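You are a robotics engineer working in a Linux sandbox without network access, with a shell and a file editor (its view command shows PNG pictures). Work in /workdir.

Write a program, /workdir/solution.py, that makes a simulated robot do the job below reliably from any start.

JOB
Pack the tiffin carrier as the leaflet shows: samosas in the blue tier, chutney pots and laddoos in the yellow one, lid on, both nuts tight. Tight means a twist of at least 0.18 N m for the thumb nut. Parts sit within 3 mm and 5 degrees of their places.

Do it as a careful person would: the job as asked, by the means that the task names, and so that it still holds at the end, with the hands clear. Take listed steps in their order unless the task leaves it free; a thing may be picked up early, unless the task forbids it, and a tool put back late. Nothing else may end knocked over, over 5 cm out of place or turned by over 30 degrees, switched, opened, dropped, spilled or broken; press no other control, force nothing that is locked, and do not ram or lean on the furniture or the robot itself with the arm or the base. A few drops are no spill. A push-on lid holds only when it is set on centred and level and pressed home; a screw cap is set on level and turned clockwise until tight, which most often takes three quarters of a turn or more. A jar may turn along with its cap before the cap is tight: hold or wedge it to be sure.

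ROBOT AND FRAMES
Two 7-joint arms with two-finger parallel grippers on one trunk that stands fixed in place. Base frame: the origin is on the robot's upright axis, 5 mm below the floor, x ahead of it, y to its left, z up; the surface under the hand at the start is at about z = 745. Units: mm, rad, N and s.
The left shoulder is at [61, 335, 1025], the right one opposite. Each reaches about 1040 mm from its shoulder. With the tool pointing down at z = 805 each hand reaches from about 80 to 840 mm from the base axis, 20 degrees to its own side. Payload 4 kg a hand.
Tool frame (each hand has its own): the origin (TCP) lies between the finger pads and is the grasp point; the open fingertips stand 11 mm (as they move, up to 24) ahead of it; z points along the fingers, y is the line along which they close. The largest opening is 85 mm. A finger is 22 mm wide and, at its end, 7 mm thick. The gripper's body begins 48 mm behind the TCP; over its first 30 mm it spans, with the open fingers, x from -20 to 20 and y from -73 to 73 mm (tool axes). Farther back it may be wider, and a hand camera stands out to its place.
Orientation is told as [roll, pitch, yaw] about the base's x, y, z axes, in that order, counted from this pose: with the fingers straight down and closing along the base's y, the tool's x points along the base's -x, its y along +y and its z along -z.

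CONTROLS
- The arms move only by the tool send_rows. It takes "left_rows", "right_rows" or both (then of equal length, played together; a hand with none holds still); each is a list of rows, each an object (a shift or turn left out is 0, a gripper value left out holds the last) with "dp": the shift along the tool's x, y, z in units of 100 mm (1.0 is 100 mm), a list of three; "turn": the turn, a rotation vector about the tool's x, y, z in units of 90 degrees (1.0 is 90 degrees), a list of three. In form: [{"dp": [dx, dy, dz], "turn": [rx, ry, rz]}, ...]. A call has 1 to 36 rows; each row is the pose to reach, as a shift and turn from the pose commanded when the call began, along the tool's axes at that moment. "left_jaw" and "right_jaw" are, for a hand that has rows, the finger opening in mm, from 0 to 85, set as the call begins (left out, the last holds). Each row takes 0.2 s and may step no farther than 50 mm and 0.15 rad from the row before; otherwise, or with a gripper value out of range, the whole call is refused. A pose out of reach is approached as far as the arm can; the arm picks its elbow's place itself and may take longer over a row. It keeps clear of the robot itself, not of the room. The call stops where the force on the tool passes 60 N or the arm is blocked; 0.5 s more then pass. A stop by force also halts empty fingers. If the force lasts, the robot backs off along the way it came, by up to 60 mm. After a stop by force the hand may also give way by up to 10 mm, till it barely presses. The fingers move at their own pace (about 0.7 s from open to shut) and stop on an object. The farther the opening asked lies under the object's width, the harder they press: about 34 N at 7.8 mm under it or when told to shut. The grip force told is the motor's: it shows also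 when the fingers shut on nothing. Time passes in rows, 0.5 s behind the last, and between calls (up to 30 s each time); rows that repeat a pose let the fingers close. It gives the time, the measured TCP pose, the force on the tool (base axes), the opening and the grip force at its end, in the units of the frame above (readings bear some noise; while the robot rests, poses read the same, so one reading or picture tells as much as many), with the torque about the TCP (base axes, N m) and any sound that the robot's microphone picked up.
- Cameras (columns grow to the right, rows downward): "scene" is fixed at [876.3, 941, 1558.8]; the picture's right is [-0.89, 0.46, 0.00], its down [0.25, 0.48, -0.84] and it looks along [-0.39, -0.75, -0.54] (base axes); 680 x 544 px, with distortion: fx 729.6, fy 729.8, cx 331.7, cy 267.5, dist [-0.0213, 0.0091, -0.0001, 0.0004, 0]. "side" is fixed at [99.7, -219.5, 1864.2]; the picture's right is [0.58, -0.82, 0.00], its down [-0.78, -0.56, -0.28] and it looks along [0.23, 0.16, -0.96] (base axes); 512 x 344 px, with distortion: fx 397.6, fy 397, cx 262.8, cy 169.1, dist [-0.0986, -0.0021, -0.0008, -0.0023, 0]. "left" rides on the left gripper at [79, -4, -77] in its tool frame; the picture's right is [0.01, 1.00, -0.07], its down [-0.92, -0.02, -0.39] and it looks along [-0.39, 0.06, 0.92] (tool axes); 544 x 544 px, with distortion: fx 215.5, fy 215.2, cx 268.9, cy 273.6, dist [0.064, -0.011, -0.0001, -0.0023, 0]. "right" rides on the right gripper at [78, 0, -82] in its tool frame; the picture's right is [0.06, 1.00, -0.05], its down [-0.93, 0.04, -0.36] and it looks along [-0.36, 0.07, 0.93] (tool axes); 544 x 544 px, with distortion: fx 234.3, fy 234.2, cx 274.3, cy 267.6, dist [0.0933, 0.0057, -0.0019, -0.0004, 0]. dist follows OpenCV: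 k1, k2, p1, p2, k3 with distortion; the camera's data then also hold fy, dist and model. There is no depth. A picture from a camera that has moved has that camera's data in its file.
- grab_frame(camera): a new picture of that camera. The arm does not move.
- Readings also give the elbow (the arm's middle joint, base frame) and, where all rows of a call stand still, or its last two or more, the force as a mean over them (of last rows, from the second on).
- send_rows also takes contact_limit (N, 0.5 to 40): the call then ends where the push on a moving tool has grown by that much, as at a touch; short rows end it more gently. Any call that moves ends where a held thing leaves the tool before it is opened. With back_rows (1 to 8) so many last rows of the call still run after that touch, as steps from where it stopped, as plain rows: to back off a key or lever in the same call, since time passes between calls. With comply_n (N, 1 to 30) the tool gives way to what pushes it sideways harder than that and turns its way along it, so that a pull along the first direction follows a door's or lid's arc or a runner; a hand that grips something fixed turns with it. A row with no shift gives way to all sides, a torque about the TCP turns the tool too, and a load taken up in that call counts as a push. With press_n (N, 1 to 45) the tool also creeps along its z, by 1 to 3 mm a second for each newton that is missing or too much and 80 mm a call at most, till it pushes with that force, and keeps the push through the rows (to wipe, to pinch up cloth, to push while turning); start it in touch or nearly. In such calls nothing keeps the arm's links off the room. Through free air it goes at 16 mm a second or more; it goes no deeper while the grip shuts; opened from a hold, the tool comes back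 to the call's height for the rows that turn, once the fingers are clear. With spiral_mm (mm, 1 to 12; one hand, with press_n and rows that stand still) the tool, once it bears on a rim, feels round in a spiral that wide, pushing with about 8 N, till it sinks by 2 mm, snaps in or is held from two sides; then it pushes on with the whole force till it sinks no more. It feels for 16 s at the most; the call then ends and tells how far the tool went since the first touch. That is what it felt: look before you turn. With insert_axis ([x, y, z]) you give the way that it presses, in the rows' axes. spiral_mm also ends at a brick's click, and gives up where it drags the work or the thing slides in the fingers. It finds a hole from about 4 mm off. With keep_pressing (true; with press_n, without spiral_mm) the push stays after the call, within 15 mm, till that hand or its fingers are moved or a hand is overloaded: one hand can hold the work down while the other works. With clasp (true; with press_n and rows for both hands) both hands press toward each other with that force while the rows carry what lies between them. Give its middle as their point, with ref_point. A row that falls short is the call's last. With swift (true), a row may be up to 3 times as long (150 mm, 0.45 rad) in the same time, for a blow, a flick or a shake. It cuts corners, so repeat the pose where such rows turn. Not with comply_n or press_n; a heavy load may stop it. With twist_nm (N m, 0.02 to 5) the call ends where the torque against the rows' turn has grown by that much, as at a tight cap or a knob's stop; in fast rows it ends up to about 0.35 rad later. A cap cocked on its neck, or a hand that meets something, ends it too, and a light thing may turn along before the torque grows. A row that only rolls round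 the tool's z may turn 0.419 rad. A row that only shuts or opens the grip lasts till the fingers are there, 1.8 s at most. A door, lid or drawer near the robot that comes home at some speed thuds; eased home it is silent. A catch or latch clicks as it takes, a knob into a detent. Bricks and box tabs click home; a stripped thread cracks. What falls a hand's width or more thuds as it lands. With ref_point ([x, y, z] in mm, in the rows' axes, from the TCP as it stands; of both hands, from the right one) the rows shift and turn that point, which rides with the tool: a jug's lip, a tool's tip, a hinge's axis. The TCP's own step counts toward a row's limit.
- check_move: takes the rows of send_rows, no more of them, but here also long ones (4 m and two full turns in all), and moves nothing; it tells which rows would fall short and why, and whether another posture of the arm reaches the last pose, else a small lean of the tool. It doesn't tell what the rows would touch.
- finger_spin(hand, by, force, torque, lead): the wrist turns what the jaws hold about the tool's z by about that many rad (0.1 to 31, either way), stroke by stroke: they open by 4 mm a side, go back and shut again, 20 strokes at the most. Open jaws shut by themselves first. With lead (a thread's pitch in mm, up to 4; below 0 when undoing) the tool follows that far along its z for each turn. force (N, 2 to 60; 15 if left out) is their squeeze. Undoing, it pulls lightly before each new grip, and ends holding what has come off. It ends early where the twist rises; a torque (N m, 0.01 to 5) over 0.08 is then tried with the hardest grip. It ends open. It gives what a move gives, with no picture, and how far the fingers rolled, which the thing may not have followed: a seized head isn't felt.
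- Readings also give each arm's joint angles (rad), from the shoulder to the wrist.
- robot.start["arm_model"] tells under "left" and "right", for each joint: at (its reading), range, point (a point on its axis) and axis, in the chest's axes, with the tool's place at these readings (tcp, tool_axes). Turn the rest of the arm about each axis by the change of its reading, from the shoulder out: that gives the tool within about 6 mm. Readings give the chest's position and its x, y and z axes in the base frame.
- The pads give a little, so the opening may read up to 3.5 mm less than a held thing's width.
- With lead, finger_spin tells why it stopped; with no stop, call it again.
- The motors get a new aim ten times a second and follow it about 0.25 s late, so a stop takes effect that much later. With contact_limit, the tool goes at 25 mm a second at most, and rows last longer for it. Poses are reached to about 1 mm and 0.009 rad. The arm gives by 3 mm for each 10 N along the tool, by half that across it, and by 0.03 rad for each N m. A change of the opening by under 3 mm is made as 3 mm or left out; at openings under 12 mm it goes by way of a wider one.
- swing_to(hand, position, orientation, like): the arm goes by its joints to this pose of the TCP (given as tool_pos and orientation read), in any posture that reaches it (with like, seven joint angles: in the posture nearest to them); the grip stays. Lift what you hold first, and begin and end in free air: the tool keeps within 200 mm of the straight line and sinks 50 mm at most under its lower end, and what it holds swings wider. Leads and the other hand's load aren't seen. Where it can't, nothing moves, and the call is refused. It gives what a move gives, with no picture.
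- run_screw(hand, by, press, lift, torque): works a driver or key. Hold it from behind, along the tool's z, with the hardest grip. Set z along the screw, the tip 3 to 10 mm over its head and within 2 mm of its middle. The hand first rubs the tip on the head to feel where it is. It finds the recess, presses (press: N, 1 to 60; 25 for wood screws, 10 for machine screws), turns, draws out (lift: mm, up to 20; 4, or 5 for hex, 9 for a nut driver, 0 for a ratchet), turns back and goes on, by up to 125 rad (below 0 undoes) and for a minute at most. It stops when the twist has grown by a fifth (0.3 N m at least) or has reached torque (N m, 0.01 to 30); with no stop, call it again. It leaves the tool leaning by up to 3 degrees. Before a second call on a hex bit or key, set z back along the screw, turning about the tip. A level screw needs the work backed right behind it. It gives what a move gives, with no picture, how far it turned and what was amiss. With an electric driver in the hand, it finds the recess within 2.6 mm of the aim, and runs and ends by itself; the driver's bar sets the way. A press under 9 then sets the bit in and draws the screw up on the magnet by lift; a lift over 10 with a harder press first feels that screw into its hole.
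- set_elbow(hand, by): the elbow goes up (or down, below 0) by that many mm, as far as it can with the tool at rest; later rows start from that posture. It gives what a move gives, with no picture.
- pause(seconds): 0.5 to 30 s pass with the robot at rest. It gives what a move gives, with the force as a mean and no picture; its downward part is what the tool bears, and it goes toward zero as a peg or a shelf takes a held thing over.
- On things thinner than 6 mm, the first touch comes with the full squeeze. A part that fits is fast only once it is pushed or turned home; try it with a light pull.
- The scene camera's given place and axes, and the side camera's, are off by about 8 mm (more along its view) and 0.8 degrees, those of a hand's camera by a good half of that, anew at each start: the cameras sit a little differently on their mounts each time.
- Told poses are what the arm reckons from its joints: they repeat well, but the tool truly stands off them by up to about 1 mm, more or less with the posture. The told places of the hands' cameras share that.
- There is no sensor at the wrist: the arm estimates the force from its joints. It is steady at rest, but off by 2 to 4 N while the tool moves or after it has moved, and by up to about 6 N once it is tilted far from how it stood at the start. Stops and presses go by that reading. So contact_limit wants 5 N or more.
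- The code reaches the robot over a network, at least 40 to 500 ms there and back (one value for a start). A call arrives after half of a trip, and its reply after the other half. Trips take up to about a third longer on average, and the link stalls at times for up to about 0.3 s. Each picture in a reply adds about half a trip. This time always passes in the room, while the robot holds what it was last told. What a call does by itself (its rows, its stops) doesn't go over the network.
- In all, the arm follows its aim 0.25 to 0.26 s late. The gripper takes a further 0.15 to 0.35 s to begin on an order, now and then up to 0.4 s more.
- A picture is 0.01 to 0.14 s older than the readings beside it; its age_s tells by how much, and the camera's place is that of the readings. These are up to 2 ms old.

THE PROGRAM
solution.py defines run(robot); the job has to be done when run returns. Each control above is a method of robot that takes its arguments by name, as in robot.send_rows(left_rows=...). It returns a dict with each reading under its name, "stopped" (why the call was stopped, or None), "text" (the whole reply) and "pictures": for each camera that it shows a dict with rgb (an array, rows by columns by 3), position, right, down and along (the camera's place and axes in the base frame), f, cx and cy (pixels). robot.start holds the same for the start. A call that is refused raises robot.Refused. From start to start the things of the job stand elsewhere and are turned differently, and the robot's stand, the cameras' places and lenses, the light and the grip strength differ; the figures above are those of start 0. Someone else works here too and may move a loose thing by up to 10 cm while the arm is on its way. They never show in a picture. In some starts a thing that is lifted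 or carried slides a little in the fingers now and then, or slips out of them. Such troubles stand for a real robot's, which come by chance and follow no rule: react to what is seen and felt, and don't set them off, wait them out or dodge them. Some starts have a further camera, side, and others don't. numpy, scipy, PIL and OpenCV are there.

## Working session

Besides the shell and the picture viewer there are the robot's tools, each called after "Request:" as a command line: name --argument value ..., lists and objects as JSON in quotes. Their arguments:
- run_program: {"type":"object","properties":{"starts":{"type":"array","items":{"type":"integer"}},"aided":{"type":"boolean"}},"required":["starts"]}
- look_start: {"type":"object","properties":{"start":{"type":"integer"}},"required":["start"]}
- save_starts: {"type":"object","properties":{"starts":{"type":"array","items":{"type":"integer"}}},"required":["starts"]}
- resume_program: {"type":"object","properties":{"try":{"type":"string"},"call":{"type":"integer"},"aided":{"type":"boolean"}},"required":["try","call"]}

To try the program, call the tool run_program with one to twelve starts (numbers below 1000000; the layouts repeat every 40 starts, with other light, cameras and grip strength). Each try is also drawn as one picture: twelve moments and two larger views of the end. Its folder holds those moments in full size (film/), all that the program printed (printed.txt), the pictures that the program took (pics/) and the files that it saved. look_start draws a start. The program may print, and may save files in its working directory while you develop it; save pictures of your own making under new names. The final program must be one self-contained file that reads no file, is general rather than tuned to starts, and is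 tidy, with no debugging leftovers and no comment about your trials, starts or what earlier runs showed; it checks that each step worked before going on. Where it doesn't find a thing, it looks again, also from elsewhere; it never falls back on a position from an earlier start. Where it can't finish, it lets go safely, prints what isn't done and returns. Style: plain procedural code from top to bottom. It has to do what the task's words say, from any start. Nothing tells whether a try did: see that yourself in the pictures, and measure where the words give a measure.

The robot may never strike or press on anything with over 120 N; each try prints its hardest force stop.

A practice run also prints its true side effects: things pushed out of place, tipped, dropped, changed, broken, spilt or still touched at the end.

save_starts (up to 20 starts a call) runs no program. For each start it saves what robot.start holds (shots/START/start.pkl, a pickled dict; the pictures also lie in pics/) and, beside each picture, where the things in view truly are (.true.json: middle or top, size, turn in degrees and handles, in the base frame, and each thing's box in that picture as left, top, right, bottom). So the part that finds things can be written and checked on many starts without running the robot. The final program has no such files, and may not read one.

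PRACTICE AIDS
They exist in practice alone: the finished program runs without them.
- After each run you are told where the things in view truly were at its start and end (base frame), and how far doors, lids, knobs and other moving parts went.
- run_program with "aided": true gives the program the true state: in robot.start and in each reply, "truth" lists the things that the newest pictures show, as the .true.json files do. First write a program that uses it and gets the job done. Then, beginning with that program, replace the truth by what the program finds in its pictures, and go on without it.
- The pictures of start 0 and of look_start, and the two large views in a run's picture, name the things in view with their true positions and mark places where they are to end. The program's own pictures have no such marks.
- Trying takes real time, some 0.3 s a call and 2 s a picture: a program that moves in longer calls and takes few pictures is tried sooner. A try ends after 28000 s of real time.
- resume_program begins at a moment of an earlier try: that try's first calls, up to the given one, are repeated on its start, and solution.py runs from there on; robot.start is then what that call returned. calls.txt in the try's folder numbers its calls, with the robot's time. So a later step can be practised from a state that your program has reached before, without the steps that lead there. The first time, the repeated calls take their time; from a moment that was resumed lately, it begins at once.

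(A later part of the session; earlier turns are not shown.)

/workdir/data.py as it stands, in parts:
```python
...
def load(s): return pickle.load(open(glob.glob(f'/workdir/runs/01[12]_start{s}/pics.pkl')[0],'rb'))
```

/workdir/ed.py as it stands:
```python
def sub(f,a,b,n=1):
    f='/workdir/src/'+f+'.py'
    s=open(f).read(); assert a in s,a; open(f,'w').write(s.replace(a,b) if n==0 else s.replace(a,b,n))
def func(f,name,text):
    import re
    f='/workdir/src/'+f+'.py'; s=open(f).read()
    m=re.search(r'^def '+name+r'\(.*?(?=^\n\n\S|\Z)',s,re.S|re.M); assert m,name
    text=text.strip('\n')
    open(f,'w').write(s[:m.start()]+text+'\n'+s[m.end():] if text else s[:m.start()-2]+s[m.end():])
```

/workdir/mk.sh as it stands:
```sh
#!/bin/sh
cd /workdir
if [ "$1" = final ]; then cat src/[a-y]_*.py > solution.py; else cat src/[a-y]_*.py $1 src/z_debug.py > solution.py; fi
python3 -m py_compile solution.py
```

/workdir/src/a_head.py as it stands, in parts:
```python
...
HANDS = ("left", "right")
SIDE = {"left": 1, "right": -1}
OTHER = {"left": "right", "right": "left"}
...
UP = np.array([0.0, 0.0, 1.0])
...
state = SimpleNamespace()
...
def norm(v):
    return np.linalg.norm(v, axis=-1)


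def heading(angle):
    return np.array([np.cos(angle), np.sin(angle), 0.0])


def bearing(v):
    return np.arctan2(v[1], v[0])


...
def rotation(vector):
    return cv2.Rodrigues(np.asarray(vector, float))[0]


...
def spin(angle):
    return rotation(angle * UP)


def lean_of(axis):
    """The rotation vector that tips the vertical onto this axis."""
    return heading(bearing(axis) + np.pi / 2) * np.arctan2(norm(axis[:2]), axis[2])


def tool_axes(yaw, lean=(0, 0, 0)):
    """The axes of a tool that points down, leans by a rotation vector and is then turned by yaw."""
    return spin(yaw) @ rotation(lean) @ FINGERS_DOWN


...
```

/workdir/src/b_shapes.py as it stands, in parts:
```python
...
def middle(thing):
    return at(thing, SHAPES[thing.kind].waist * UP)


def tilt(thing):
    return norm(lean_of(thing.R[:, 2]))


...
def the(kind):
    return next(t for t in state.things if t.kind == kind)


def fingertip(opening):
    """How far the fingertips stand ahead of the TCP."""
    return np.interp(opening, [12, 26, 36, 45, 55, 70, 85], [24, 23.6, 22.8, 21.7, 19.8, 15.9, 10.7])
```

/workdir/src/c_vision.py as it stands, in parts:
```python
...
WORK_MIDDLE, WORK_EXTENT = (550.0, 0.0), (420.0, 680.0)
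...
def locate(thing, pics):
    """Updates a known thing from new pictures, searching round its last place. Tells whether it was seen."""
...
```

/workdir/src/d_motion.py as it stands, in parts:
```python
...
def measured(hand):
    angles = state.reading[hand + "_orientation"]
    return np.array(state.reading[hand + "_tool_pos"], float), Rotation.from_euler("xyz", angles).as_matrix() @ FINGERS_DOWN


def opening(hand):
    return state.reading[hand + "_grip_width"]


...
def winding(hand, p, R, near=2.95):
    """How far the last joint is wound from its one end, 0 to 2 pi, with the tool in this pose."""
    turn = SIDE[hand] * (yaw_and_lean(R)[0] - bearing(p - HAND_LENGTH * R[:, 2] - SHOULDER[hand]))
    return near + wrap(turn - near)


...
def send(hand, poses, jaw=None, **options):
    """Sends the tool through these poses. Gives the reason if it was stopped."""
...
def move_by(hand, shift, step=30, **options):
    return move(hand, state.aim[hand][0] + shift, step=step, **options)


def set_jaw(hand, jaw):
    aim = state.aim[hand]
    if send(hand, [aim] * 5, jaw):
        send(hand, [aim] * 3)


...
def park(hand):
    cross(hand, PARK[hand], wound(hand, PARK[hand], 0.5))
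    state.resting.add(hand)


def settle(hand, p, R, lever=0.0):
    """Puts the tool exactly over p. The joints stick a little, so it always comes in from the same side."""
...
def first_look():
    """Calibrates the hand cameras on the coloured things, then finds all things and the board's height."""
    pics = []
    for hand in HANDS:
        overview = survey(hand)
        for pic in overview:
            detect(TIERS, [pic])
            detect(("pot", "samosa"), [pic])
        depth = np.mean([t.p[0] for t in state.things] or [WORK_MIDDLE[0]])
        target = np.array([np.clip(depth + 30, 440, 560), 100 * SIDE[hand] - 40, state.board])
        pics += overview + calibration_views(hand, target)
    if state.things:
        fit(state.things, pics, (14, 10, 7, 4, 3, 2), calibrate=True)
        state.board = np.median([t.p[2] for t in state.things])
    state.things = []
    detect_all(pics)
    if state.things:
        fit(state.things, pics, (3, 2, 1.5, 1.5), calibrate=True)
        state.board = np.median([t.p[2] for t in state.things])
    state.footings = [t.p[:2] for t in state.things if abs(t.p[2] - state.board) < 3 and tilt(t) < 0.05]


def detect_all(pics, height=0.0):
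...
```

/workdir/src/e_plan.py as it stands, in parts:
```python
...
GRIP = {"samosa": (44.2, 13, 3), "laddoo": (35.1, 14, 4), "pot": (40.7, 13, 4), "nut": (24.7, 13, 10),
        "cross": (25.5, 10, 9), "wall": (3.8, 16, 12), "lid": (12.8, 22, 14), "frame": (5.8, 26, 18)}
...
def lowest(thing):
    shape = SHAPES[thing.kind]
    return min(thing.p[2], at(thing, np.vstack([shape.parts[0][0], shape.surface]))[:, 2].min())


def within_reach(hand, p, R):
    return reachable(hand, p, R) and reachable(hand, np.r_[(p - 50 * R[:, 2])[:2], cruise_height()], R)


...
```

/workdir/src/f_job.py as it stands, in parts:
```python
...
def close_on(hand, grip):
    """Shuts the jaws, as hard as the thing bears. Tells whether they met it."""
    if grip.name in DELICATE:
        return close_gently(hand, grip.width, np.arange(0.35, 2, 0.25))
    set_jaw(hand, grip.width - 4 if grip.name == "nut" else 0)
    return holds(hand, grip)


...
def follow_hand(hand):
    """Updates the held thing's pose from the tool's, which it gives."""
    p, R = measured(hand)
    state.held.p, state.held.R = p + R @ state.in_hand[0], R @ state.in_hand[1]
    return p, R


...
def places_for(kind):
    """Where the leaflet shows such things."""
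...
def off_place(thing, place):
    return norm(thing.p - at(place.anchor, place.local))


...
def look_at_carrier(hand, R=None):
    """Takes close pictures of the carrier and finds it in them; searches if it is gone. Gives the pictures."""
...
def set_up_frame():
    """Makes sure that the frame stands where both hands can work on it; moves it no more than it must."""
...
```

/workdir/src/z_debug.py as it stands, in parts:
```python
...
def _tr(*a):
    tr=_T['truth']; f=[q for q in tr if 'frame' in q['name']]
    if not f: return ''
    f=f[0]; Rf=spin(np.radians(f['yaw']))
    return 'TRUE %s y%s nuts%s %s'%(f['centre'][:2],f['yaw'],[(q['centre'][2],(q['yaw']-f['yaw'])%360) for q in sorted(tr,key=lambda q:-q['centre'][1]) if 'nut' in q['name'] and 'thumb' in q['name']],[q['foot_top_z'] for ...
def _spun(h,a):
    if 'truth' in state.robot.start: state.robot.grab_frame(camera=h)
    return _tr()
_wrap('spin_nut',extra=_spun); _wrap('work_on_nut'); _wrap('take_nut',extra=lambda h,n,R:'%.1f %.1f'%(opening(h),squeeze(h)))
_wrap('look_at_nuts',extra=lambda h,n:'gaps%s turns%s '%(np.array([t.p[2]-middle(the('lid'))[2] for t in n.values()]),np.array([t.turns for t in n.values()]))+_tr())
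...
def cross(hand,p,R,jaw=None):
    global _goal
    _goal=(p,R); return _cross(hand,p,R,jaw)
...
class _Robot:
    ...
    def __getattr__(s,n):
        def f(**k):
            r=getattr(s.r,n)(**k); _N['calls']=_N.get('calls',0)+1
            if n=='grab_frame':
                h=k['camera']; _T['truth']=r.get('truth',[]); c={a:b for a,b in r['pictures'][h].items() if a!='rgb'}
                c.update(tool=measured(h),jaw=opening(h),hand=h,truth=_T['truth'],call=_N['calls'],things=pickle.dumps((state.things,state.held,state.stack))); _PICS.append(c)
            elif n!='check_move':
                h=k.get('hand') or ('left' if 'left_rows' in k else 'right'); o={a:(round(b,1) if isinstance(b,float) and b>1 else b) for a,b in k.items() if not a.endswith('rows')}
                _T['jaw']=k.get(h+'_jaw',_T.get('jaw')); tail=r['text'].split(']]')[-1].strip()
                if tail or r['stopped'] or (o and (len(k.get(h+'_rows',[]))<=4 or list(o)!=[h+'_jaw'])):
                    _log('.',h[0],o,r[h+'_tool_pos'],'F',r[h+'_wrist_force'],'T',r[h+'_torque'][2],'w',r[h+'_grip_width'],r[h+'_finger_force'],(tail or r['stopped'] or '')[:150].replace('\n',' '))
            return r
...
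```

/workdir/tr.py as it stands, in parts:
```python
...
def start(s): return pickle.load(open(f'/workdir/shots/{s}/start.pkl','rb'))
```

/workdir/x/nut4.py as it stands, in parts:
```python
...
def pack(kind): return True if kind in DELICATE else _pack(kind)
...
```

```bash
cd /workdir && cat src/f_job.py; cat fl.sh lg.sh nl.sh; cat x/nut4.py; sed -n 1,30p x/nutlib.py
```

```text
# ---------------------------------------------------------------- taking and setting down

TWO_VIEWS = ((0.1, -0.28), (0.1, 0.28))


def holds(hand, grip):
    """Whether the thing is in the hand: a firm grip is felt, a light one is checked in a picture."""
    if grip.name not in DELICATE:
        return squeeze(hand) > 3 and max(1.5, grip.width - 6) < opening(hand) < grip.width + 6
    fit_in_hand(hand, [picture(hand)])
    return state.held.score > 0.4


def close_gently(hand, width, steps):
    """Closes a little farther with each of the steps (mm under the width) until the fingers just bear.

    Asked for a millimetre less than a thing's width, the jaws would press hard enough to crush it.
    """
    for number, step in enumerate(steps):
        set_jaw(hand, width - step + 3.4)
        set_jaw(hand, width - step)
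        forces = []
        for _ in range(3):
            send(hand, [state.aim[hand]])
            forces.append(squeeze(hand))
        if np.mean(forces) > max(0.9 - 0.3 * number, 0.35):
            return True
    return False


def close_on(hand, grip):
    """Shuts the jaws, as hard as the thing bears. Tells whether they met it."""
    if grip.name in DELICATE:
        return close_gently(hand, grip.width, np.arange(0.35, 2, 0.25))
    set_jaw(hand, grip.width - 4 if grip.name == "nut" else 0)
    return holds(hand, grip)


def pick_up(thing, way):
    """Looks at a thing once more and takes it. Tells whether it is in the hand."""
    hand, grip = way.hand, way.grip
    local_p, local_R = (grip.p - middle(thing)) @ thing.R, thing.R.T @ grip.R
    sides = sorted((-0.42, 0.42), key=lambda s: abs(apart(view_place(thing.p, grip.R, 0.05, s), SHOULDER[hand]) - 450))
    slopes = [(0.1, 0.6 * s) for s in sides] if thing.kind in LARGE else [(0.05, sides[0])]
    pics = pictures_of(hand, middle(thing), slopes, grip.R)
    above = grip.p - grip.R[:, 2] * (75 if thing.kind == "frame" else 55)
    if not travel(hand, above, grip.R, grip.take):
        return False
    pics.append(picture(hand))
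    if not locate(thing, pics) or agreement(thing, pics[-1:], 2) < 0.4:
        if not locate(thing, pics[-1:]) and not locate(thing, look_round(hand, thing.p)):
            forget(thing)
        return False
    check_neighbours(thing, pics)
    p, R = middle(thing) + thing.R @ local_p, thing.R @ local_R
    if norm(p - grip.p) > 6 or norm(rotation_vector(R @ grip.R.T)) > 0.09 or clearance(p, R, grip.width, grip.take, obstacles(thing, p)) < -1:
        return False
    move(hand, p - 32 * R[:, 2], R)
    if move(hand, p, step=3.5, contact_limit=6):
        blocked = norm(measured(hand)[0] - p) > 4
        move_by(hand, -R[:, 2] * (40 if blocked else 1.5))
        if blocked:
            return False
    if close_on(hand, grip):
        p1, R1 = measured(hand)
        offset = (p - p1) @ R1 * [0 if grip.name == "cross" else 1, 0, 1]
        state.held, state.in_hand = thing, ((thing.p - p) @ R + offset, R.T @ thing.R)
        move_by(hand, 30 * UP, step=8)
        return still_held(hand, grip)
    set_jaw(hand, grip.take)
    move_by(hand, -R[:, 2] * 40)
    return False


def look_round(hand, p):
    """Wide pictures of the surroundings of a place."""
    pics = []
    for amount in (1.5, 3.0, 4.5):
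        outward = (p - SHOULDER[hand]) * [1, 1, 0]
        q = SHOULDER[hand] + outward * np.clip(norm(outward), 260, 620) / norm(outward)
        q[2] = cruise_height() + 50
        if travel(hand, q, wound(hand, q, amount)):
            pics.append(picture(hand))
    return pics


def still_held(hand, grip):
    """Whether the thing is still in the hand. If it has slipped out, looks for it on the board below."""
    thing = state.held
    p, R = follow_hand(hand)
    if holds(hand, grip):
        return True
    state.held = None
    move(hand, np.r_[p[:2], max(p[2], cruise_height())], jaw=grip.take)
    thing.p[2] = state.board
    if not locate(thing, look_round(hand, thing.p)):
        forget(thing)
    return False


def fit_in_hand(hand, pics):
    """Measures how the held thing sits in the fingers; the last picture is from the present pose."""
    thing = state.held
    p, R = follow_hand(hand)
    views = [SimpleNamespace(**{**vars(pics[-1]), "image": pic.image}) for pic in pics]
    steady, slid = (make_thing(thing.kind, thing.p, thing.R) for _ in range(2))
    fit([steady], views, (2.5, 1.5, 1, 1), shift=(1, 1, 0.1), tipping=0.02 if thing.kind in LARGE else 1e-4, turning=0.02)
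    fit([slid], views, (10, 7, 4, 2.5, 1.5, 1), shift=(5, 5, 1), tipping=1e-4 if thing.kind == "laddoo" else 0.03, turning=0.1)
    steady.score, slid.score = (agreement(t, views, 0.8) for t in (steady, slid))
    best = slid if slid.score > steady.score + 0.15 else steady
    thing.p, thing.R, thing.score = best.p, best.R, best.score
    state.in_hand = (thing.p - p) @ R, R.T @ thing.R
    return best is steady


def follow_hand(hand):
    """Updates the held thing's pose from the tool's, which it gives."""
    p, R = measured(hand)
    state.held.p, state.held.R = p + R @ state.in_hand[0], R @ state.in_hand[1]
    return p, R


def tool_at_place(way):
    """The tool's pose that has the held thing in its place."""
    offset, axes = state.in_hand
    place, R = way.place, way.R
    lean = lean_of(R @ axes[:, 2])
    if norm(lean) < 0.4:
        R = rotation(-lean) @ R
    if place.yaw is not None:
        R = spin(wrap(bearing(place.anchor.R[:, 0]) + place.yaw - bearing(R @ axes[:, 0]), SHAPES[state.held.kind].period)) @ R
    placed = make_thing(state.held.kind, at(place.anchor, place.local), R @ axes)
    return placed.p - R @ offset + (placed.p[2] - lowest(placed)) * UP, R


def let_go(hand, grip):
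    p, R = follow_hand(hand)
    state.held = None
    set_jaw(hand, grip.release)
    move_by(hand, -R[:, 2] * 24, step=8)


def set_down(way):
    """Sets the held thing on the board. Tells whether it was held until then."""
    hand, thing = way.hand, state.held
    p, R = tool_at_place(way)
    if not travel(hand, p + 45 * UP, R) and holds(hand, way.grip):
        travel(hand, p + 45 * UP, R)
    if not still_held(hand, way.grip):
        return False
    fit_in_hand(hand, [picture(hand)])
    p, R = tool_at_place(way)
    if not move(hand, p + 4 * UP, R, step=5, contact_limit=7):
        move(hand, p, step=1, contact_limit=5)
    let_go(hand, way.grip)
    return locate(thing, pictures_of(hand, middle(thing), TWO_VIEWS))


def height_above(hand, p):
    return measured(hand)[0][2] - p[2]


def feel_in(way, p, R, entry):
    """Lowers a part over the rods, trying round about where it comes to rest on their tips.

    entry is how far above its place it would come to rest then. Tells whether it went in.
    """
    hand = way.hand
    lever = ROD_SPAN if state.held.kind in LARGE else 0.0
    for attempt in range(14):
        offset = 0.8 * np.sqrt(attempt) * heading(2.4 * attempt)
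        twist = 0.006 * (0, 0, 1, -1)[attempt % 4] * (attempt > 5)
        settle(hand, p + offset + (entry + 4) * UP, spin(twist) @ R, lever)
        move_by(hand, -(height_above(hand, p) - entry + 5) * UP, step=1, contact_limit=5)
        if not holds(hand, way.grip):
            return False
        if height_above(hand, p) < entry - 3.2:
            if entry > 12:
                move_by(hand, -(height_above(hand, p) - 4) * UP, step=3, contact_limit=9)
            move_by(hand, -(height_above(hand, p) + 1.5) * UP, step=1, contact_limit=6)
            if height_above(hand, p) < 5.5:
                return True
        move_by(hand, (entry + 5 - height_above(hand, p)) * UP, step=6)
    return False


def put_into_carrier(way):
    """Brings the held thing to its place in the carrier. Tells whether it was let go there."""
    hand, thing = way.hand, state.held
    top = state.stack[-1]
    large = thing.kind in LARGE
    pics = pictures_of(hand, middle(top), [(-0.2, 0)] if large else TWO_VIEWS, way.R)
    if not still_held(hand, way.grip) or not pics:
        return False
    fit_in_hand(hand, pics)
    blank_out(pics[-1], at(thing, np.vstack([SHAPES[thing.kind].parts[0][0], SHAPES[thing.kind].surface]) * [1.03, 1.03, 1]))
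    for pic in pics:
        pic.free = pics[-1].free
    if not (agreement(top, pics, 2, details=False) > 0.4 if large else locate_carrier(pics)):
        state.carrier_lost = True
        return False
    entry = state.scale * {"samosa": 13, "laddoo": 13, "pot": 8.9, "nut": 7.8}.get(
        thing.kind, ROD_TOP - SEAT.get(thing.kind, 0) - EAR_UNDERSIDE.get(thing.kind, 0))
    p, R = tool_at_place(way)
    there = travel(hand, p + (entry + 12) * UP, R)
    if not still_held(hand, way.grip) or not there:
        return False
    p, R = tool_at_place(way)
    if thing.kind in DELICATE:
        p = p + min(drop_height(p, R, way.grip, obstacles(thing, p)), 14) * UP
        settle(hand, p + 11 * UP, R, 20)
        move_by(hand, -height_above(hand, p) * UP, step=1.5, contact_limit=5)
    elif not feel_in(way, p, R, entry):
        still_held(hand, way.grip)
        return False
    let_go(hand, way.grip)
    return True


def nudge(thing, place):
    """Slides food that lies in its quarter into its exact place. Tells whether it is there."""
    way = plan_nudge(thing, place)
    if way is None or not travel(way.hand, way.p + 30 * UP, way.R, way.width + 6):
        return False
    hand = way.hand
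    if agreement(thing, [picture(hand)], 2) > 0.4:
        settle(hand, way.p + 9 * UP, way.R, 20)
        if not move_by(hand, -height_above(hand, way.p) * UP, step=1.5, contact_limit=5):
            close_gently(hand, way.width, np.arange(0, 8, 0.6))
            for gain in (1.0, 0.8, 0.6):
                move(hand, state.aim[hand][0] + gain * (way.goal - measured(hand)[0]), way.goal_R, step=1)
            set_jaw(hand, opening(hand) + 4)
        move_by(hand, 24 * UP, step=6)
    inspect(hand, thing.kind)
    return thing.packed


def shift_aside(thing, places):
    """Moves a thing to one of these places on the board. Tells whether it is there."""
    way = plan(thing, places)
    return way is not None and pick_up(thing, way) and set_down(way)


# ---------------------------------------------------------------- the steps of the job

def places_for(kind):
    """Where the leaflet shows such things."""
    if kind in LARGE:
        return [make_place(the("frame"), SEAT[kind] * UP, yaw=0.0)]
    if kind == "nut":
        return [make_place(the("frame"), (side * ROD_SPAN, 0, SEAT["nut"] + 6)) for side in (-1, 1)]
    angles = np.radians({"samosa": (45, 135, 225, 315), "pot": (45, 225), "laddoo": (135, 315)}[kind])
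    points = [QUARTER_RADIUS[kind] * heading(a) + TIER_FLOOR * UP for a in angles]
    if kind == "samosa":
        return [make_place(the("blue"), p, yaw=a) for p, a in zip(points, angles)]
    return [make_place(the("yellow"), p, closing=a + np.pi / 2) for p, a in zip(points, angles)]


def off_place(thing, place):
    return norm(thing.p - at(place.anchor, place.local))


def sits_in(thing, place):
    """Whether a thing is in its place, within the job's limits less a margin for measuring."""
    error = thing.p - at(place.anchor, place.local)
    turn = 0 if place.yaw is None else wrap(bearing(thing.R[:, 0]) - bearing(place.anchor.R[:, 0]) - place.yaw,
                                            SHAPES[thing.kind].period)
    share = min(0.6 + 0.1 * (state.setbacks + thing.packed), 1.0)
    height = 6 if thing.kind == "nut" else 3.5
    return norm(error[:2]) < 3 * share and abs(error[2]) < height and max(abs(turn), 0.7 * tilt(thing)) < np.radians(5) * share


def look_at_carrier(hand, R=None):
    """Takes close pictures of the carrier and finds it in them; searches if it is gone. Gives the pictures."""
    for attempt in range(3):
        before = state.stack[-1].p
        pics = pictures_of(hand, middle(state.stack[-1]), TWO_VIEWS, R)
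        if locate_carrier(pics):
            if apart(before, state.stack[-1].p) < 15:
                state.carrier_lost = False
                return pics
        elif not locate_carrier(look_round(hand, before)):
            locate_carrier(survey("left") + survey("right"))
    return []


def inspect(hand, kind):
    """Looks into the carrier and notes which things of a kind sit in their places."""
    near = [t for t in state.things if t.kind == kind and apart(t.p, the("frame").p) < 100]
    if kind in LARGE:
        for part in near:
            pics = pictures_of(hand, middle(part), TWO_VIEWS)
            frame = make_thing("frame", the("frame").p, the("frame").R)
            if locate(part, pics):
                frame.p[:2], frame.R = part.p[:2], spin(bearing(part.R[:, 0]))
                if apart(frame.p, the("frame").p) < 8 and sits_in(part, make_place(frame, SEAT[kind] * UP, 0.0)):
                    part.packed, part.R = True, frame.R
                    state.stack.append(part)
                    locate_carrier(pics)
        return
    pics = look_at_carrier(hand)
    for thing in near:
        if kind in SOFT and not thing.packed:
            thing.p[2] = at(state.stack[-1], TIER_FLOOR * UP)[2]
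        if locate(thing, pics):
            thing.packed = any(sits_in(thing, place) for place in places_for(kind))


def pack(kind):
    """Puts all things of a kind into their places. Tells whether they are there."""
    state.setbacks = 0
    for _ in range(3 * COUNT[kind] + 12):
        if state.carrier_lost:
            look_at_carrier(min(HANDS, key=lambda h: apart(SHOULDER[h], the("frame").p)))
        packed = [t for t in state.things if t.kind == kind and t.packed]
        loose = [t for t in state.things if t.kind == kind and not t.packed]
        if len(packed) == COUNT[kind]:
            return True
        if not loose:
            if not search(kind) and missing(kind) + len(packed) == COUNT[kind]:
                return False
            continue
        loose.sort(key=lambda t: apart(t.p, the("frame").p))
        thing = loose[state.setbacks // 4 % len(loose)]
        others = [t for t in packed + loose if t is not thing]
        places = [place for place in places_for(kind) if all(off_place(t, place) > 25 for t in others)]
        nearest = min(places, key=lambda place: off_place(thing, place))
        way = plan(thing, places) if tilt(thing) < 0.08 else None
        if kind in SOFT and off_place(thing, nearest) < 9:
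            done = nudge(thing, nearest)
        elif way is None:
            done = shift_aside(thing, free_spots(thing))
        else:
            done = carry_in(thing, way)
        state.setbacks = 0 if done else state.setbacks + 1
    return False


def carry_in(thing, way):
    """Takes a thing, puts it into the carrier and checks it there. If it won't go in, sets it down again."""
    if thing.kind in LARGE and not look_at_carrier(way.hand, way.R):
        return False
    origin = thing.p.copy()
    if not pick_up(thing, way):
        return False
    if put_into_carrier(way):
        inspect(way.hand, thing.kind)
    elif state.held is not None:
        way.place, way.R = make_place(make_thing("board", origin, np.eye(3)), (0, 0, 0)), way.grip.R
        set_down(way)
    return thing.packed


def handy(frame, limit):
    """Whether both hands reach all over the frame, and each has a rod on its own side."""
    rods = sorted(at(frame, [(-ROD_SPAN, 0, 0), (ROD_SPAN, 0, 0)]), key=lambda p: -p[1])
    return (stretch(frame.p) < limit and abs(frame.R[0, 0]) < 0.6
            and all(apart(rod, SHOULDER[hand]) < limit + 25 for rod, hand in zip(rods, HANDS)))


def in_the_way(frame):
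    """The things that a frame in this pose, with the tiers on it, would touch or nearly touch."""
    edge = at(frame, np.vstack([lathe([(TIER_RADIUS, 0), (45, 0), (15, 0)], sides=24), box((-97, 97), (-9, 9), (0,))]))
    return [t for t in state.things if t.kind != "frame" and apart(t.p, frame.p) < 230 and distance_to(t, edge).min() < 10]


def set_up_frame():
    """Makes sure that the frame stands where both hands can work on it; moves it no more than it must."""
    state.setbacks = 0
    for _ in range(12):
        if missing("frame") and not search("frame"):
            return False
        frame = the("frame")
        if handy(frame, 655):
            frame.packed = True
            state.stack = [frame]
            return True
        yaw = bearing(frame.R[:, 0])
        least = np.clip(wrap(yaw - np.pi / 2, np.pi), -0.5, 0.5)
        options = [make_thing("frame", p, spin(np.pi / 2 + a)) for p in board_grid(20) for a in (least, -0.5, 0, 0.5)]
        options = [(goal, in_the_way(goal)) for goal in options if handy(goal, 642)]
        if not options:
            return False
        goal, blockers = min(options, key=lambda o: apart(o[0].p, frame.p) + 30 * abs(wrap(bearing(o[0].R[:, 0]) - yaw, np.pi))
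                             + sum(500 if t.kind in LARGE else 70 for t in o[1]))
        if blockers:
            thing = blockers[state.setbacks % len(blockers)]
            done = shift_aside(thing, free_spots(thing, [goal]))
        else:
            done = shift_aside(frame, [spot_on_board(goal.p, bearing(goal.R[:, 0]))])
        state.setbacks = 0 if done else state.setbacks + 1
    return False
#!/bin/sh
./lg.sh $1 $2 $3 400 | sed -e "s/{'\(left\|right\)_jaw': \([0-9.]*\)} \[[^]]*\] F \[[^]]*\] T [-0-9.]*/jaw \2/; s/^\([0-9]*\) [0-9]* /\1 /; s/{'contact_limit': \([0-9]*\)}/lim\1/; s/; the commanded.*//" | cut -c1-${4:-150}
#!/bin/sh
# lg.sh run from to
awk -v a=${2:-0} -v b=${3:-99999} '$1+0>=a && $1+0<=b' runs/$1*/log.txt | grep -vE 'locate_carrier.*= True|>put_into|>pick_up|(pick_up|put_into_carrier|feel_in|pack) = True|locate (blue|yellow|frame|lid).*P E.*True|locate (blue|yellow|frame|lid).*P \[.*True' | sed -e 's/\[ */[/g; s/  */ /g; s/stopped in row/STOP/; s/the force on the tool changed.*/contact/' | uniq | cut -c1-${4:-170}
#!/bin/sh
awk '/>tighten_nuts/{f=1} f' runs/$1*/log.txt | grep -vE 'settle|contact_limit|locate|_jaw|work_on_nut.*True' | sed -e "s/'hand': '[a-z]*', //; s/'force': [0-9]*, //; s/, 'lead': [0-9.]*//; s/\.0\([],) ]\)/\1/g; s/  */ /g; s/^\([0-9]*\) [0-9]* p[0-9]* /\1 /; s/stopped: the twist.*/REACHED/; s/fingers rolled:/r/; s/strokes:/s/; s/spin_nut.*TRUE/   /; s/nut\[.*P E/E/; s/look_at_nuts.*= True/look/" | cut -c1-${2:-170}

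_pack=pack
def pack(kind): return True if kind in DELICATE else _pack(kind)
_sn=spin_nut
_C={'left':0,'right':0}
def spin_nut(hand,angle):
    global TIGHT_TWIST
    r=_sn(hand,angle); _C[hand]=_C[hand]+1 if r[1] else 0
    if _C[hand]==3:
        _log(_spun(hand,0))
        for TIGHT_TWIST in (0.45,0.6):
            ok=_sn(hand,0.6)[1]; _log(_spun(hand,0))
            if not ok: break
        TIGHT_TWIST=0.33
    return r

def resume(robot,f):
    import pickle
    s=pickle.load(open('/workdir/runs/'+f,'rb')); s=s[1] if isinstance(s,tuple) else s
    state.__dict__.update(s); state.robot=robot; state.reading=robot.start
    state.aim = {hand: measured(hand) for hand in HANDS}
_agree=agreement
def agreement(*a,**k): return 1
def show(h,*pre):
    tr=state.robot.grab_frame(camera=h)['truth']; f=[q for q in tr if 'frame' in q['name']][0]; Rf=spin(np.radians(f['yaw']))
    _log(*pre,'yaw',f['yaw'],'nuts',[(q['centre'][2],q['yaw']-f['yaw']) for q in tr if 'nut' in q['name']],[q['foot_top_z'] for q in tr if q['name'] in ('blue tier','yellow tier','tiffin lid')],
      *[((np.array(q['centre'])-f['centre'])@Rf)[:2].round() for q in tr if q['name'] in ('samosa','laddoo')])
def setup(hand,nuts):
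    o=OTHER[hand]
    for h in HANDS:
        state.aim[h]=measured(h); set_jaw(h,40); move_by(h,-30*state.aim[h][1][:,2],step=8)
    for h in HANDS: park(h)
    R=steadying_axes(o,nuts[o]); assert reach_for_nut(o,nuts[o],R)
    set_jaw(o,GRIP['nut'][0]*state.scale-4)
    assert reach_for_nut(hand,nuts[hand],wound(hand,nuts[hand].p,3.0+SIDE[hand]*2.3))
def roll(hand,a,step=0.4,**k):
    p,R=state.aim[hand]; n=int(np.ceil(abs(a)/step))
    return send(hand,[(p,spin(-a*min(i,n)/n)@R) for i in range(1,n+2)],**k)
def stroke(hand,a,fine=0):
    w=GRIP['nut'][0]*state.scale; home=state.aim[hand]
    set_jaw(hand,w-4)
    if fine:
        for i in range(fine):
            roll(hand,a/fine,0.1); T=state.reading[hand+'_torque'][2]; F=state.reading[hand+'_wrist_force']; F2=state.reading[OTHER[hand]+'_wrist_force']
            show(hand,hand[0],'T',T,'sq',squeeze(hand),F2)
```

```bash
cd /workdir && python3 - <<'E'
from ed import *
sub('z_debug',"""        def f(**k):
            r=getattr""","""        def f(**k):
            if _N.get('calls',0)>_T.get('limit',2200) or state.__dict__.get('reading',s.start)['clock']-s.start['clock']>_T.get('tlimit',4200): raise RuntimeError('LIMIT')
            r=getattr""")
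E
./nl.sh 024_start0 190 | head -60; echo; ./nl.sh 024_start5 190 | head -70
```

```text
192 >tighten_nuts
196 look gaps[5.5 6.7] turns[0. 0.] TRUE [569, -20] y-119 nuts[(858, 149), (858, 209)] [[797, 839], [838, 880]]
202 take_nut right E[0.8 0.6 0.2 0. 0. ] = True 26.3 23.1
206 take_nut left E[ 0.1 -0. -1. 0. 0. ] = True 26.3 24.1
207 . l {'by': 12.6, 'torque': 0.33} [611.8, 59.6, 873.9] F [-1.6, 1.6, 2.3] T -0.11 w 39.2 0 r 12.566 s 6
209     [569, -20] y-119 nuts[(856, 149), (858, 208)] [[797, 839], [839, 879]]
210 . l {'by': 12.6, 'torque': 0.33} [611.9, 59.6, 871.7] F [-1.1, 1, 1.7] T 0.02 w 38.9 0.1 r 12.566 s 6
212     [569, -20] y-119 nuts[(854, 150), (858, 208)] [[797, 839], [839, 879]]
213 . l {'by': 6.3, 'torque': 0.33} [612.4, 58.7, 871.8] F [-0.9, -1.5, 1.6] T 0.09 w 40 0.1 r 6.283 s 4
215     [569, -20] y-119 nuts[(853, 150), (858, 208)] [[797, 839], [839, 879]]
225 look gaps[0.9 6.7] turns[5. 0.] TRUE [569, -20] y-119 nuts[(853, 150), (858, 208)] [[797, 839], [839, 879]]
231 take_nut left E[ 0.3 -0.1 -0.9 0. 0. ] = True 26.3 27.1
237 take_nut right E[ 0.7 0.3 -0.1 0. 0. ] = True 26.3 24.4
238 . r {'by': 12.6, 'torque': 0.33} [525.9, -97.7, 871.2] F [1.4, -0.8, 0.5] T 0.02 w 38.9 0.1 r 12.566 s 5
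240     [569, -20] y-119 nuts[(853, 150), (856, 208)] [[797, 839], [839, 879]]
241 . r {'by': 12.6, 'torque': 0.33} [525.4, -98, 871.1] F [1.2, 0, 0] T 0.03 w 38.9 0.1 r 12.566 s 5
243     [569, -20] y-119 nuts[(853, 150), (854, 207)] [[797, 839], [839, 879]]
244 . r {'by': 11.9, 'torque': 0.33} [526.3, -98.8, 871.5] F [1, -1.4, 0.3] T 0.17 w 39.2 0.1 r 11.938 s 5
246     [569, -20] y-119 nuts[(853, 150), (852, 242)] [[797, 839], [839, 879]]
255 look gaps[0.6 0.7] turns[5. 5.9] TRUE [569, -20] y-119 nuts[(853, 150), (852, 242)] [[797, 839], [839, 879]]
262 take_nut right E[ 0.7 -0. -0.1 0. 0. ] = True 26.3 24.4
267 take_nut left E[ 0.4 0.7 -1.2 0. 0. ] = True 26.3 24.6
268 . l {'by': 11.3, 'torque': 0.33} [612.1, 59.5, 872.3] F [-0.5, -0.3, 2.4] T -0.06 w 40 0 r 6.336 s 5 REACHED
270     [569, -20] y-119 nuts[(852, 127), (852, 242)] [[797, 839], [838, 879]]
271 . l {'by': 0.8, 'torque': 0.33} [612.6, 58.5, 873.6] F [0.7, 0.2, 0.8] T -0.03 w 38.9 0.2 r 0.035 s 2 REACHED
273     [569, -20] y-119 nuts[(852, 123), (852, 242)] [[797, 839], [838, 879]]
274 . l {'by': 0.8, 'torque': 0.33} [612.7, 59.5, 873.7] F [-0.8, -0.5, 0.7] T -0.11 w 38.9 0 r 0.017 s 2 REACHED
276 TRUE [570, -20] y-119 nuts[(852, 119), (852, 242)] [[797, 839], [838, 879]]
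277 . l {'by': 0.6, 'torque': 0.45} [613.5, 58.8, 873.9] F [-1, -1.1, 1.6] T 0.02 w 39.2 0 r 0.593 s 1
279 TRUE [570, -20] y-119 nuts[(852, 108), (852, 242)] [[797, 839], [838, 879]]
280     [570, -20] y-119 nuts[(852, 108), (852, 242)] [[797, 839], [838, 879]]
290 look gaps[-0.2 1.4] turns[6. 5.9] TRUE [570, -20] y-119 nuts[(852, 109), (852, 242)] [[797, 839], [838, 879]]
298 take_nut left E[ 0.3 0.3 -0.9 0. 0. ] = True 25.9 23.8
304 take_nut right E[0.1 1.2 0.6 0. 0. ] = True 26.3 24.5
305 . r {'by': 12.6, 'torque': 0.33} [527, -98, 873] F [1, 0.8, 1.3] T 0.26 w 40 0 r 0.297 s 2 REACHED
307     [569, -20] y-119 nuts[(852, 108), (852, 242)] [[797, 839], [838, 879]]
308 . r {'by': 0.8, 'torque': 0.33} [526.4, -97.2, 873] F [0.4, 0.1, 0.7] T 0.12 w 38.9 0.1 r 0.035 s 2 REACHED
310     [569, -20] y-120 nuts[(852, 109), (852, 239)] [[797, 839], [838, 879]]
311 . r {'by': 0.8, 'torque': 0.33} [526.2, -97, 873.5] F [1, 0.5, 0.5] T 0.04 w 38.9 0.1 r 0 s 2 REACHED
313 TRUE [569, -20] y-120 nuts[(852, 108), (852, 239)] [[797, 839], [838, 879]]
314 . r {'by': 0.6, 'torque': 0.45} [526.8, -97.6, 873.6] F [-0.1, -1.3, 0] T -0.11 w 38.9 0 r 0.593 s 1
316 TRUE [568, -19] y-121 nuts[(852, 108), (852, 238)] [[797, 839], [838, 879]]
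317     [568, -19] y-121 nuts[(852, 108), (852, 238)] [[797, 839], [838, 879]]
326 look gaps[0.3 0.8] turns[6. 6.] TRUE [568, -19] y-121 nuts[(852, 108), (852, 238)] [[797, 839], [838, 879]]
326 tighten_nuts = True awk: fatal: cannot open file `runs/024_start0*/log.txt' for reading: No such file or directory
```

```bash
cd /workdir && ls runs/024_start0 runs/024_start3 | head -30; ls runs | tail -20; grep -n finger_spin runs/024_start0/calls.txt | head -24 | cut -c1-260; sed -n 170,180p runs/024_start0/calls.txt | cut -c1-200
```

```text
runs/024_start0:
calls.txt
film
film.png
pics
printed.txt
solution.py
state_128.pkl
state_176.pkl
state_38.pkl
state_69.pkl
state_97.pkl

runs/024_start3:
calls.txt
film
film.png
pics
printed.txt
solution.py
state_119.pkl
state_148.pkl
state_215.pkl
state_58.pkl
state_88.pkl
017_start9
018_start0
018_start12
018_start41
018_start7
018_start9
019_start1
019_start7
019_start9
020_start1
021_start1
022_start1
023_start1
024_start0
024_start10
024_start13
024_start2
024_start3
024_start5
024_start8
191:191 365.4 s finger_spin
194:194 426.9 s finger_spin
197:197 460.7 s finger_spin
218:218 558.0 s finger_spin
221:221 619.7 s finger_spin
224:224 674.6 s finger_spin
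227:227 688.2 s finger_spin
230:230 704.5 s finger_spin
233:233 718.2 s finger_spin
236:236 734.1 s finger_spin
239:239 747.3 s finger_spin
242:242 755.7 s finger_spin
245:245 791.4 s finger_spin
269:269 853.3 s finger_spin
272:272 869.6 s finger_spin
275:275 883.6 s finger_spin
278:278 899.9 s finger_spin
281:281 927.2 s finger_spin
284:284 931.5 s finger_spin
287:287 935.3 s finger_spin
290:290 939.6 s finger_spin
293:293 943.9 s finger_spin
296:296 948.2 s finger_spin
299:299 952.1 s finger_spin
170 282.7 s send_rows
171 284.7 s send_rows
172 286.3 s send_rows
173 288.1 s send_rows
174 288.1 s grab_frame
175 289.4 s send_rows
176 289.5 s grab_frame
177 290.8 s send_rows
178 290.9 s grab_frame
179 292.2 s send_rows
180 292.2 s grab_frame
```

```bash
cd /workdir && grep -h "fingers rolled" runs/*/log.txt | sed -e 's/.*fingers rolled: [-0-9.]* *//; s/strokes: [0-9]*//' | sort | uniq -c | sort -rn | head; grep -h "fingers rolled" runs/024_start13/log.txt | sed -e "s/'hand': '[a-z]*', //" | cut -c1-200 | head -20
```

```text
     52 
     40  stopped: the twist at the wrist rose to the torque asked for
     17  stopped: the jaws are shut, and hold nothing
      1  stopped: the grip shut on nothing
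179 303 p56       . l {'by': 12.6, 'force': 25, 'torque': 0.33, 'lead': 1.0} [496.6, -69.2, 871.9] F [0.3, 1.4, -0.4] T 0.11 w 38.1 0.0 fingers rolled: 12.566 strokes: 6
182 367 p57       . l {'by': 12.6, 'force': 25, 'torque': 0.33, 'lead': 1.0} [496.1, -68.7, 871.6] F [1.0, 0.9, -1.5] T 0.07 w 38.1 0.1 fingers rolled: 12.566 strokes: 6
185 430 p58       . l {'by': 6.3, 'force': 25, 'torque': 0.33, 'lead': 1.0} [496.1, -68.3, 872.8] F [2.3, -0.3, -0.9] T 0.08 w 38.3 0.1 fingers rolled: 6.283 strokes: 3
208 503 p61       . r {'by': 12.6, 'force': 25, 'torque': 0.33, 'lead': 1.0} [487.1, -242.5, 871.1] F [-1.7, -0.6, 0.2] T -0.21 w 37.5 0.1 fingers rolled: 12.566 strokes: 5
211 555 p62       . r {'by': 12.6, 'force': 25, 'torque': 0.33, 'lead': 1.0} [483.7, -241.6, 872.0] F [-1.5, -1.5, -2.2] T 0.04 w 37.5 0.1 fingers rolled: 12.566 strokes: 5
214 619 p63       . r {'by': 11.9, 'force': 25, 'torque': 0.33, 'lead': 1.0} [483.7, -242.4, 872.4] F [-1.5, -0.3, -0.6] T -0.29 w 36.7 0.0 fingers rolled: 11.938 strokes: 5
238 728 p66       . l {'by': 11.3, 'force': 25, 'torque': 0.33, 'lead': 1.0} [496.7, -68.4, 873.0] F [0.8, 0.6, 0.4] T 0.0 w 38.3 0.1 fingers rolled: 2.496 strokes: 3 stopped: the twist at the wrist r
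241 748 p67       . l {'by': 0.8, 'force': 25, 'torque': 0.33, 'lead': 1.0} [496.7, -68.3, 873.7] F [0.6, -0.7, -0.7] T 0.07 w 38.1 0.0 fingers rolled: 0.017 strokes: 2 stopped: the twist at the wrist
244 761 p68       . l {'by': 0.8, 'force': 25, 'torque': 0.33, 'lead': 1.0} [496.7, -68.3, 872.6] F [-0.1, 1.6, -1.3] T 0.0 w 37.5 0.1 fingers rolled: 0.122 strokes: 2 stopped: the twist at the wrist 
247 774 p69       . l {'by': 0.6, 'force': 25, 'torque': 0.45, 'lead': 1.0} [497.5, -68.1, 873.5] F [-0.3, 1.1, -0.2] T -0.08 w 37.5 0.1 fingers rolled: 0.314 strokes: 2 stopped: the twist at the wris
250 789 p70       . l {'by': 0.6, 'force': 25, 'torque': 0.6, 'lead': 1.0} [498.1, -69.7, 873.9] F [2.6, 0.2, 0.0] T 0.01 w 38.1 0.1 fingers rolled: 0.593 strokes: 1
272 850 p74       . r {'by': 12.6, 'force': 25, 'torque': 0.33, 'lead': 1.0} [483.5, -242.1, 871.7] F [-1.8, -0.6, -1.2] T 0.06 w 37.5 0.0 fingers rolled: 0.0 strokes: 2 stopped: the twist at the wris
275 864 p75       . r {'by': 0.8, 'force': 25, 'torque': 0.33, 'lead': 1.0} [483.2, -242.0, 872.2] F [-1.0, -0.8, -0.8] T -0.13 w 37.5 0.0 fingers rolled: 0.017 strokes: 2 stopped: the twist at the wr
278 877 p76       . r {'by': 0.8, 'force': 25, 'torque': 0.33, 'lead': 1.0} [484.3, -242.3, 871.2] F [-2.0, -1.3, -0.3] T -0.03 w 37.5 0.2 fingers rolled: 0.017 strokes: 2 stopped: the twist at the wr
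281 890 p77       . r {'by': 0.6, 'force': 25, 'torque': 0.45, 'lead': 1.0} [482.2, -241.5, 871.1] F [-1.8, -2.5, -0.3] T 0.05 w 37.5 0.1 fingers rolled: 0.017 strokes: 2 stopped: the twist at the wri
284 904 p78       . r {'by': 0.6, 'force': 25, 'torque': 0.6, 'lead': 1.0} [482.4, -241.5, 872.2] F [-2.2, -0.5, -0.4] T -0.07 w 38.1 0.0 fingers rolled: 0.105 strokes: 2 stopped: the twist at the wri
```

```bash
cd /workdir && cp -r src old/src_c4 && cat > src/g_nuts.py <<'E'


# ---------------------------------------------------------------- tightening the nuts

THREAD_PITCH = 1.0
SEATING_TWIST, PROOF_TWIST, FULL_TWIST = 0.14, 0.24, 0.33


def nut_gap(nut):
    return nut.p[2] - middle(the("lid"))[2]


def nut_hold(nut, R):
    """The TCP's place with the fingertips round a nut on its rod, a little above the lid."""
    tip = np.r_[nut.p[:2], middle(the("lid"))[2] + 5]
    slant = norm(lean_of(-R[:, 2]))
    return tip + 6 * np.tan(slant) * heading(bearing(R[:, 2])) - R[:, 2] * fingertip(GRIP["nut"][0])


def steadying_axes(hand, nut):
    """The axes of a hand that holds one nut and leans away, so that the other hand can turn freely; or None."""
    outward = bearing(nut.p - the("lid").p)
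    options = [rotation(lean * heading(outward + swing + np.pi / 2)) @ tool_axes(outward + swing + flip)
               for swing in (0, -0.35, 0.35) for lean, flip in ((0.45, np.pi), (0.6, np.pi), (0.8, 0))]
    options = [R for R in options if within_reach(hand, nut_hold(nut, R), R)]
    return options[state.setbacks % len(options)] if options else None


def turning_axes(hand, nut):
    """The axes of the turning hand: its jaws close along the lid's rim, so that the carrier can't swing out of them."""
    outward = bearing(nut.p - the("lid").p)
    return min((tool_axes(outward + flip) for flip in (0, np.pi)), key=lambda R: abs(winding(hand, nut.p, R) - 3))


def take_nut(hand, nut, R):
    """Grips a nut on its rod while the other hand stays where it is. Tells whether it is held."""
    p = nut_hold(nut, R) - state.correction[hand][2]
    state.resting.discard(hand)
    if not cross(hand, p - 40 * R[:, 2], R, 40):
        return False
    settle(hand, p - 24 * R[:, 2], R)
    if move_by(hand, 24 * R[:, 2], step=3, contact_limit=6):
        return False
    return close_on(hand, SimpleNamespace(name="nut", width=GRIP["nut"][0] * state.scale))


def leave_nut(hand):
    if hand not in state.resting:
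        set_jaw(hand, 40)
        move_by(hand, -40 * state.aim[hand][1][:, 2], step=8)


def spin_nut(hand, nut, angle, twist):
    """Turns a nut on by up to this angle. Tells whether the twist was reached, and whether the fingers kept the nut."""
    p, R = state.aim[hand]
    wrist = state.reading[hand + "_joint angles"][6]
    reply = state.robot.finger_spin(hand=hand, by=float(angle), force=35, torque=twist, lead=THREAD_PITCH)
    state.reading = reply
    state.aim[hand] = measured(hand)
    nut.turns += reply["fingers rolled"] / (2 * np.pi)
    back = SIDE[hand] * (reply[hand + "_joint angles"][6] - wrist)
    send(hand, [(p, spin(a) @ R) for a in np.linspace(-back, 0, int(abs(back) / 0.13) + 3)], jaw=38)
    reached = "torque asked" in reply["text"]
    return reached, reached or not reply["stopped"]


def run_down(hand, nut, goal):
    """Turns a nut till it bears on the lid or has made goal turns. Tells whether the fingers kept it."""
    for _ in range(3):
        if not nut.seated and nut.turns < goal - 0.05:
            nut.seated, kept = spin_nut(hand, nut, 2 * np.pi * min(goal - nut.turns, 2), SEATING_TWIST)
            if not kept:
                return False
    return True


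def pull_tight(hand, nut):
    """Tightens a seated nut in short strokes, since slipping fingers would wander off it in long ones.

    Where the pads slip before the full twist, a lower one, still above what the job asks, has to hold.
    """
    proofs = 0
    for twist in [FULL_TWIST] * 4 + [PROOF_TWIST] * 3:
        reached, kept = spin_nut(hand, nut, 0.45, twist)
        proofs += reached
        if proofs == 2 or not kept:
            break
    nut.seated = nut.tight = proofs == 2
    return nut.tight


def work_on_nut(hand, nuts):
    """Turns one nut while the other hand steadies the carrier by the other. Tells whether that went well."""
    helper, nut, other = OTHER[hand], nuts[hand], nuts[OTHER[hand]]
    goal = nut.turns + 2 if other.seated else max(5.0, other.turns + 0.9)
    R = steadying_axes(helper, other)
    done = (R is not None and take_nut(helper, other, R) and take_nut(hand, nut, turning_axes(hand, nut))
            and run_down(hand, nut, goal))
    if done and nut.seated and other.seated:
        done = pull_tight(hand, nut)
    leave_nut(hand)
    leave_nut(helper)
    return done


def look_at_nuts(hand, nuts):
    """Finds the carrier and notes which nuts are on their rods. Tells whether both are."""
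    lid = the("lid")
    views = [tool_axes(bearing(lid.R[:, 0]) + side * np.pi / 2) for side in (-1, 1)]
    for R in sorted(views, key=lambda R: abs(winding(hand, lid.p, R) - 3)):
        pics = look_at_carrier(hand, R)
        for nut in nuts.values():
            nut.packed = locate(nut, pics) and any(off_place(nut, place) < 9 for place in places_for("nut"))
        if all(nut.packed for nut in nuts.values()):
            return True
    return False


def tighten_nuts():
    """Runs the nuts down by turns, since one alone would lever the lid up. Tells whether both are tight."""
    nuts = dict(zip(HANDS, sorted((t for t in state.things if t.kind == "nut"), key=lambda t: -t.p[1])))
    for nut in nuts.values():
        nut.turns, nut.seated, nut.tight = 0.0 if nut_gap(nut) > 3.5 else 5.0, False, False
    state.setbacks = 0
    for _ in range(14):
        hand = min(HANDS, key=lambda h: (nuts[h].tight, nuts[h].seated, nuts[h].turns))
        if not look_at_nuts(OTHER[hand], nuts):
            return False
        for nut in nuts.values():
            nut.turns = min(nut.turns, max(9.5 - nut_gap(nut) / THREAD_PITCH, 0))
            if nut_gap(nut) > 3:
                nut.seated = nut.tight = False
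        if all(nut.tight for nut in nuts.values()):
            return True
        state.setbacks = 0 if work_on_nut(hand, nuts) else state.setbacks + 1
    return False
E
cat > src/h_run.py <<'E'


# ---------------------------------------------------------------- the job

LEAFLET = (("blue", "the blue tier on the frame"), ("samosa", "the samosas in the blue tier"),
           ("yellow", "the yellow tier on the blue one"), ("pot", "the chutney pots in the yellow tier"),
           ("laddoo", "the laddoos in the yellow tier"), ("lid", "the lid on"))


def do_job(to_do):
    """Takes the leaflet's steps in their order, striking each off the list when it has worked."""
    first_look()
    if not set_up_frame():
        return
    for kind, step in LEAFLET:
        if not pack(kind):
            return
        to_do.remove(step)
    for _ in range(3):
        if pack("nut") and tighten_nuts():
            to_do.clear()
            return


def clear_hands():
    """Lowers what a hand may still hold until it rests, lets go and takes the hands away."""
    for hand in HANDS:
        state.aim[hand] = measured(hand)
        if hand not in state.resting:
            if state.held is not None:
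                follow_hand(hand)
                move_by(hand, (state.board - 8 - lowest(state.held)) * UP, step=3, contact_limit=5)
                state.held = None
            set_jaw(hand, opening(hand) + 10)
            move_by(hand, -30 * state.aim[hand][1][:, 2], step=8)
    for hand in HANDS:
        park(hand)


def run(robot):
    state.__dict__.clear()
    state.__dict__.update(robot=robot, reading=robot.start, resting=set(), white={}, scale=1.02, board=750.0,
                          correction={hand: np.zeros((4, 3)) for hand in HANDS}, things=[], stack=[], held=None,
                          setbacks=0, carrier_lost=False, random=np.random.default_rng(0))
    state.aim = {hand: measured(hand) for hand in HANDS}
    to_do = [step for _, step in LEAFLET] + ["both nuts tight"]
    for task in (lambda: do_job(to_do), clear_hands):
        try:
            task()
        except robot.Refused as refusal:
            print("The robot refused a move:", refusal)
    print("Not done: " + "; ".join(to_do) if to_do else "The tiffin carrier is packed and both nuts are tight.")
E
python3 - <<'E'
from ed import *
sub('d_motion',"""and tilt(t) < 0.05]
""","""and tilt(t) < 0.05]
    state.back = max((t.p[0] for t in state.things), default=WORK_MIDDLE[0]) + 45
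""")
sub('z_debug',"def _spun(h,a):","def _spun(h,*a):")
sub('z_debug',"    return _tr()\n","    return _tr()+' j%.2f'%state.reading[h+'_joint angles'][6]\n")
sub('z_debug',"'w',r[h+'_grip_width']","'j%.2f'%r[h+'_joint angles'][6] if n=='finger_spin' else '','w',r[h+'_grip_width']")
sub('z_debug',"""if q['name'] in ('yellow tier','tiffin lid')])""","""if q['name'] in ('yellow tier','tiffin lid')])""")
E
cat > x/res.py <<'E'

def resume(robot,f):
    import pickle
    s=pickle.load(open('/workdir/runs/'+f,'rb')); s=s[1] if isinstance(s,tuple) else s
    state.__dict__.update(s); state.robot=robot; state.reading=robot.start
    state.aim = {hand: measured(hand) for hand in HANDS}
E
cat x/res.py > x/nut5.py; cat >> x/nut5.py <<'E'
def run(robot):
    _T['limit']=260; _T['tlimit']=1200
    resume(robot,'024_start0/state_176.pkl')
    print(tighten_nuts()); clear_hands()
E
./mk.sh x/nut5.py; grep -n "finger_spin\|swing_to" runs/024_start0/calls.txt | head -1
```

```text
191:191 365.4 s finger_spin
```

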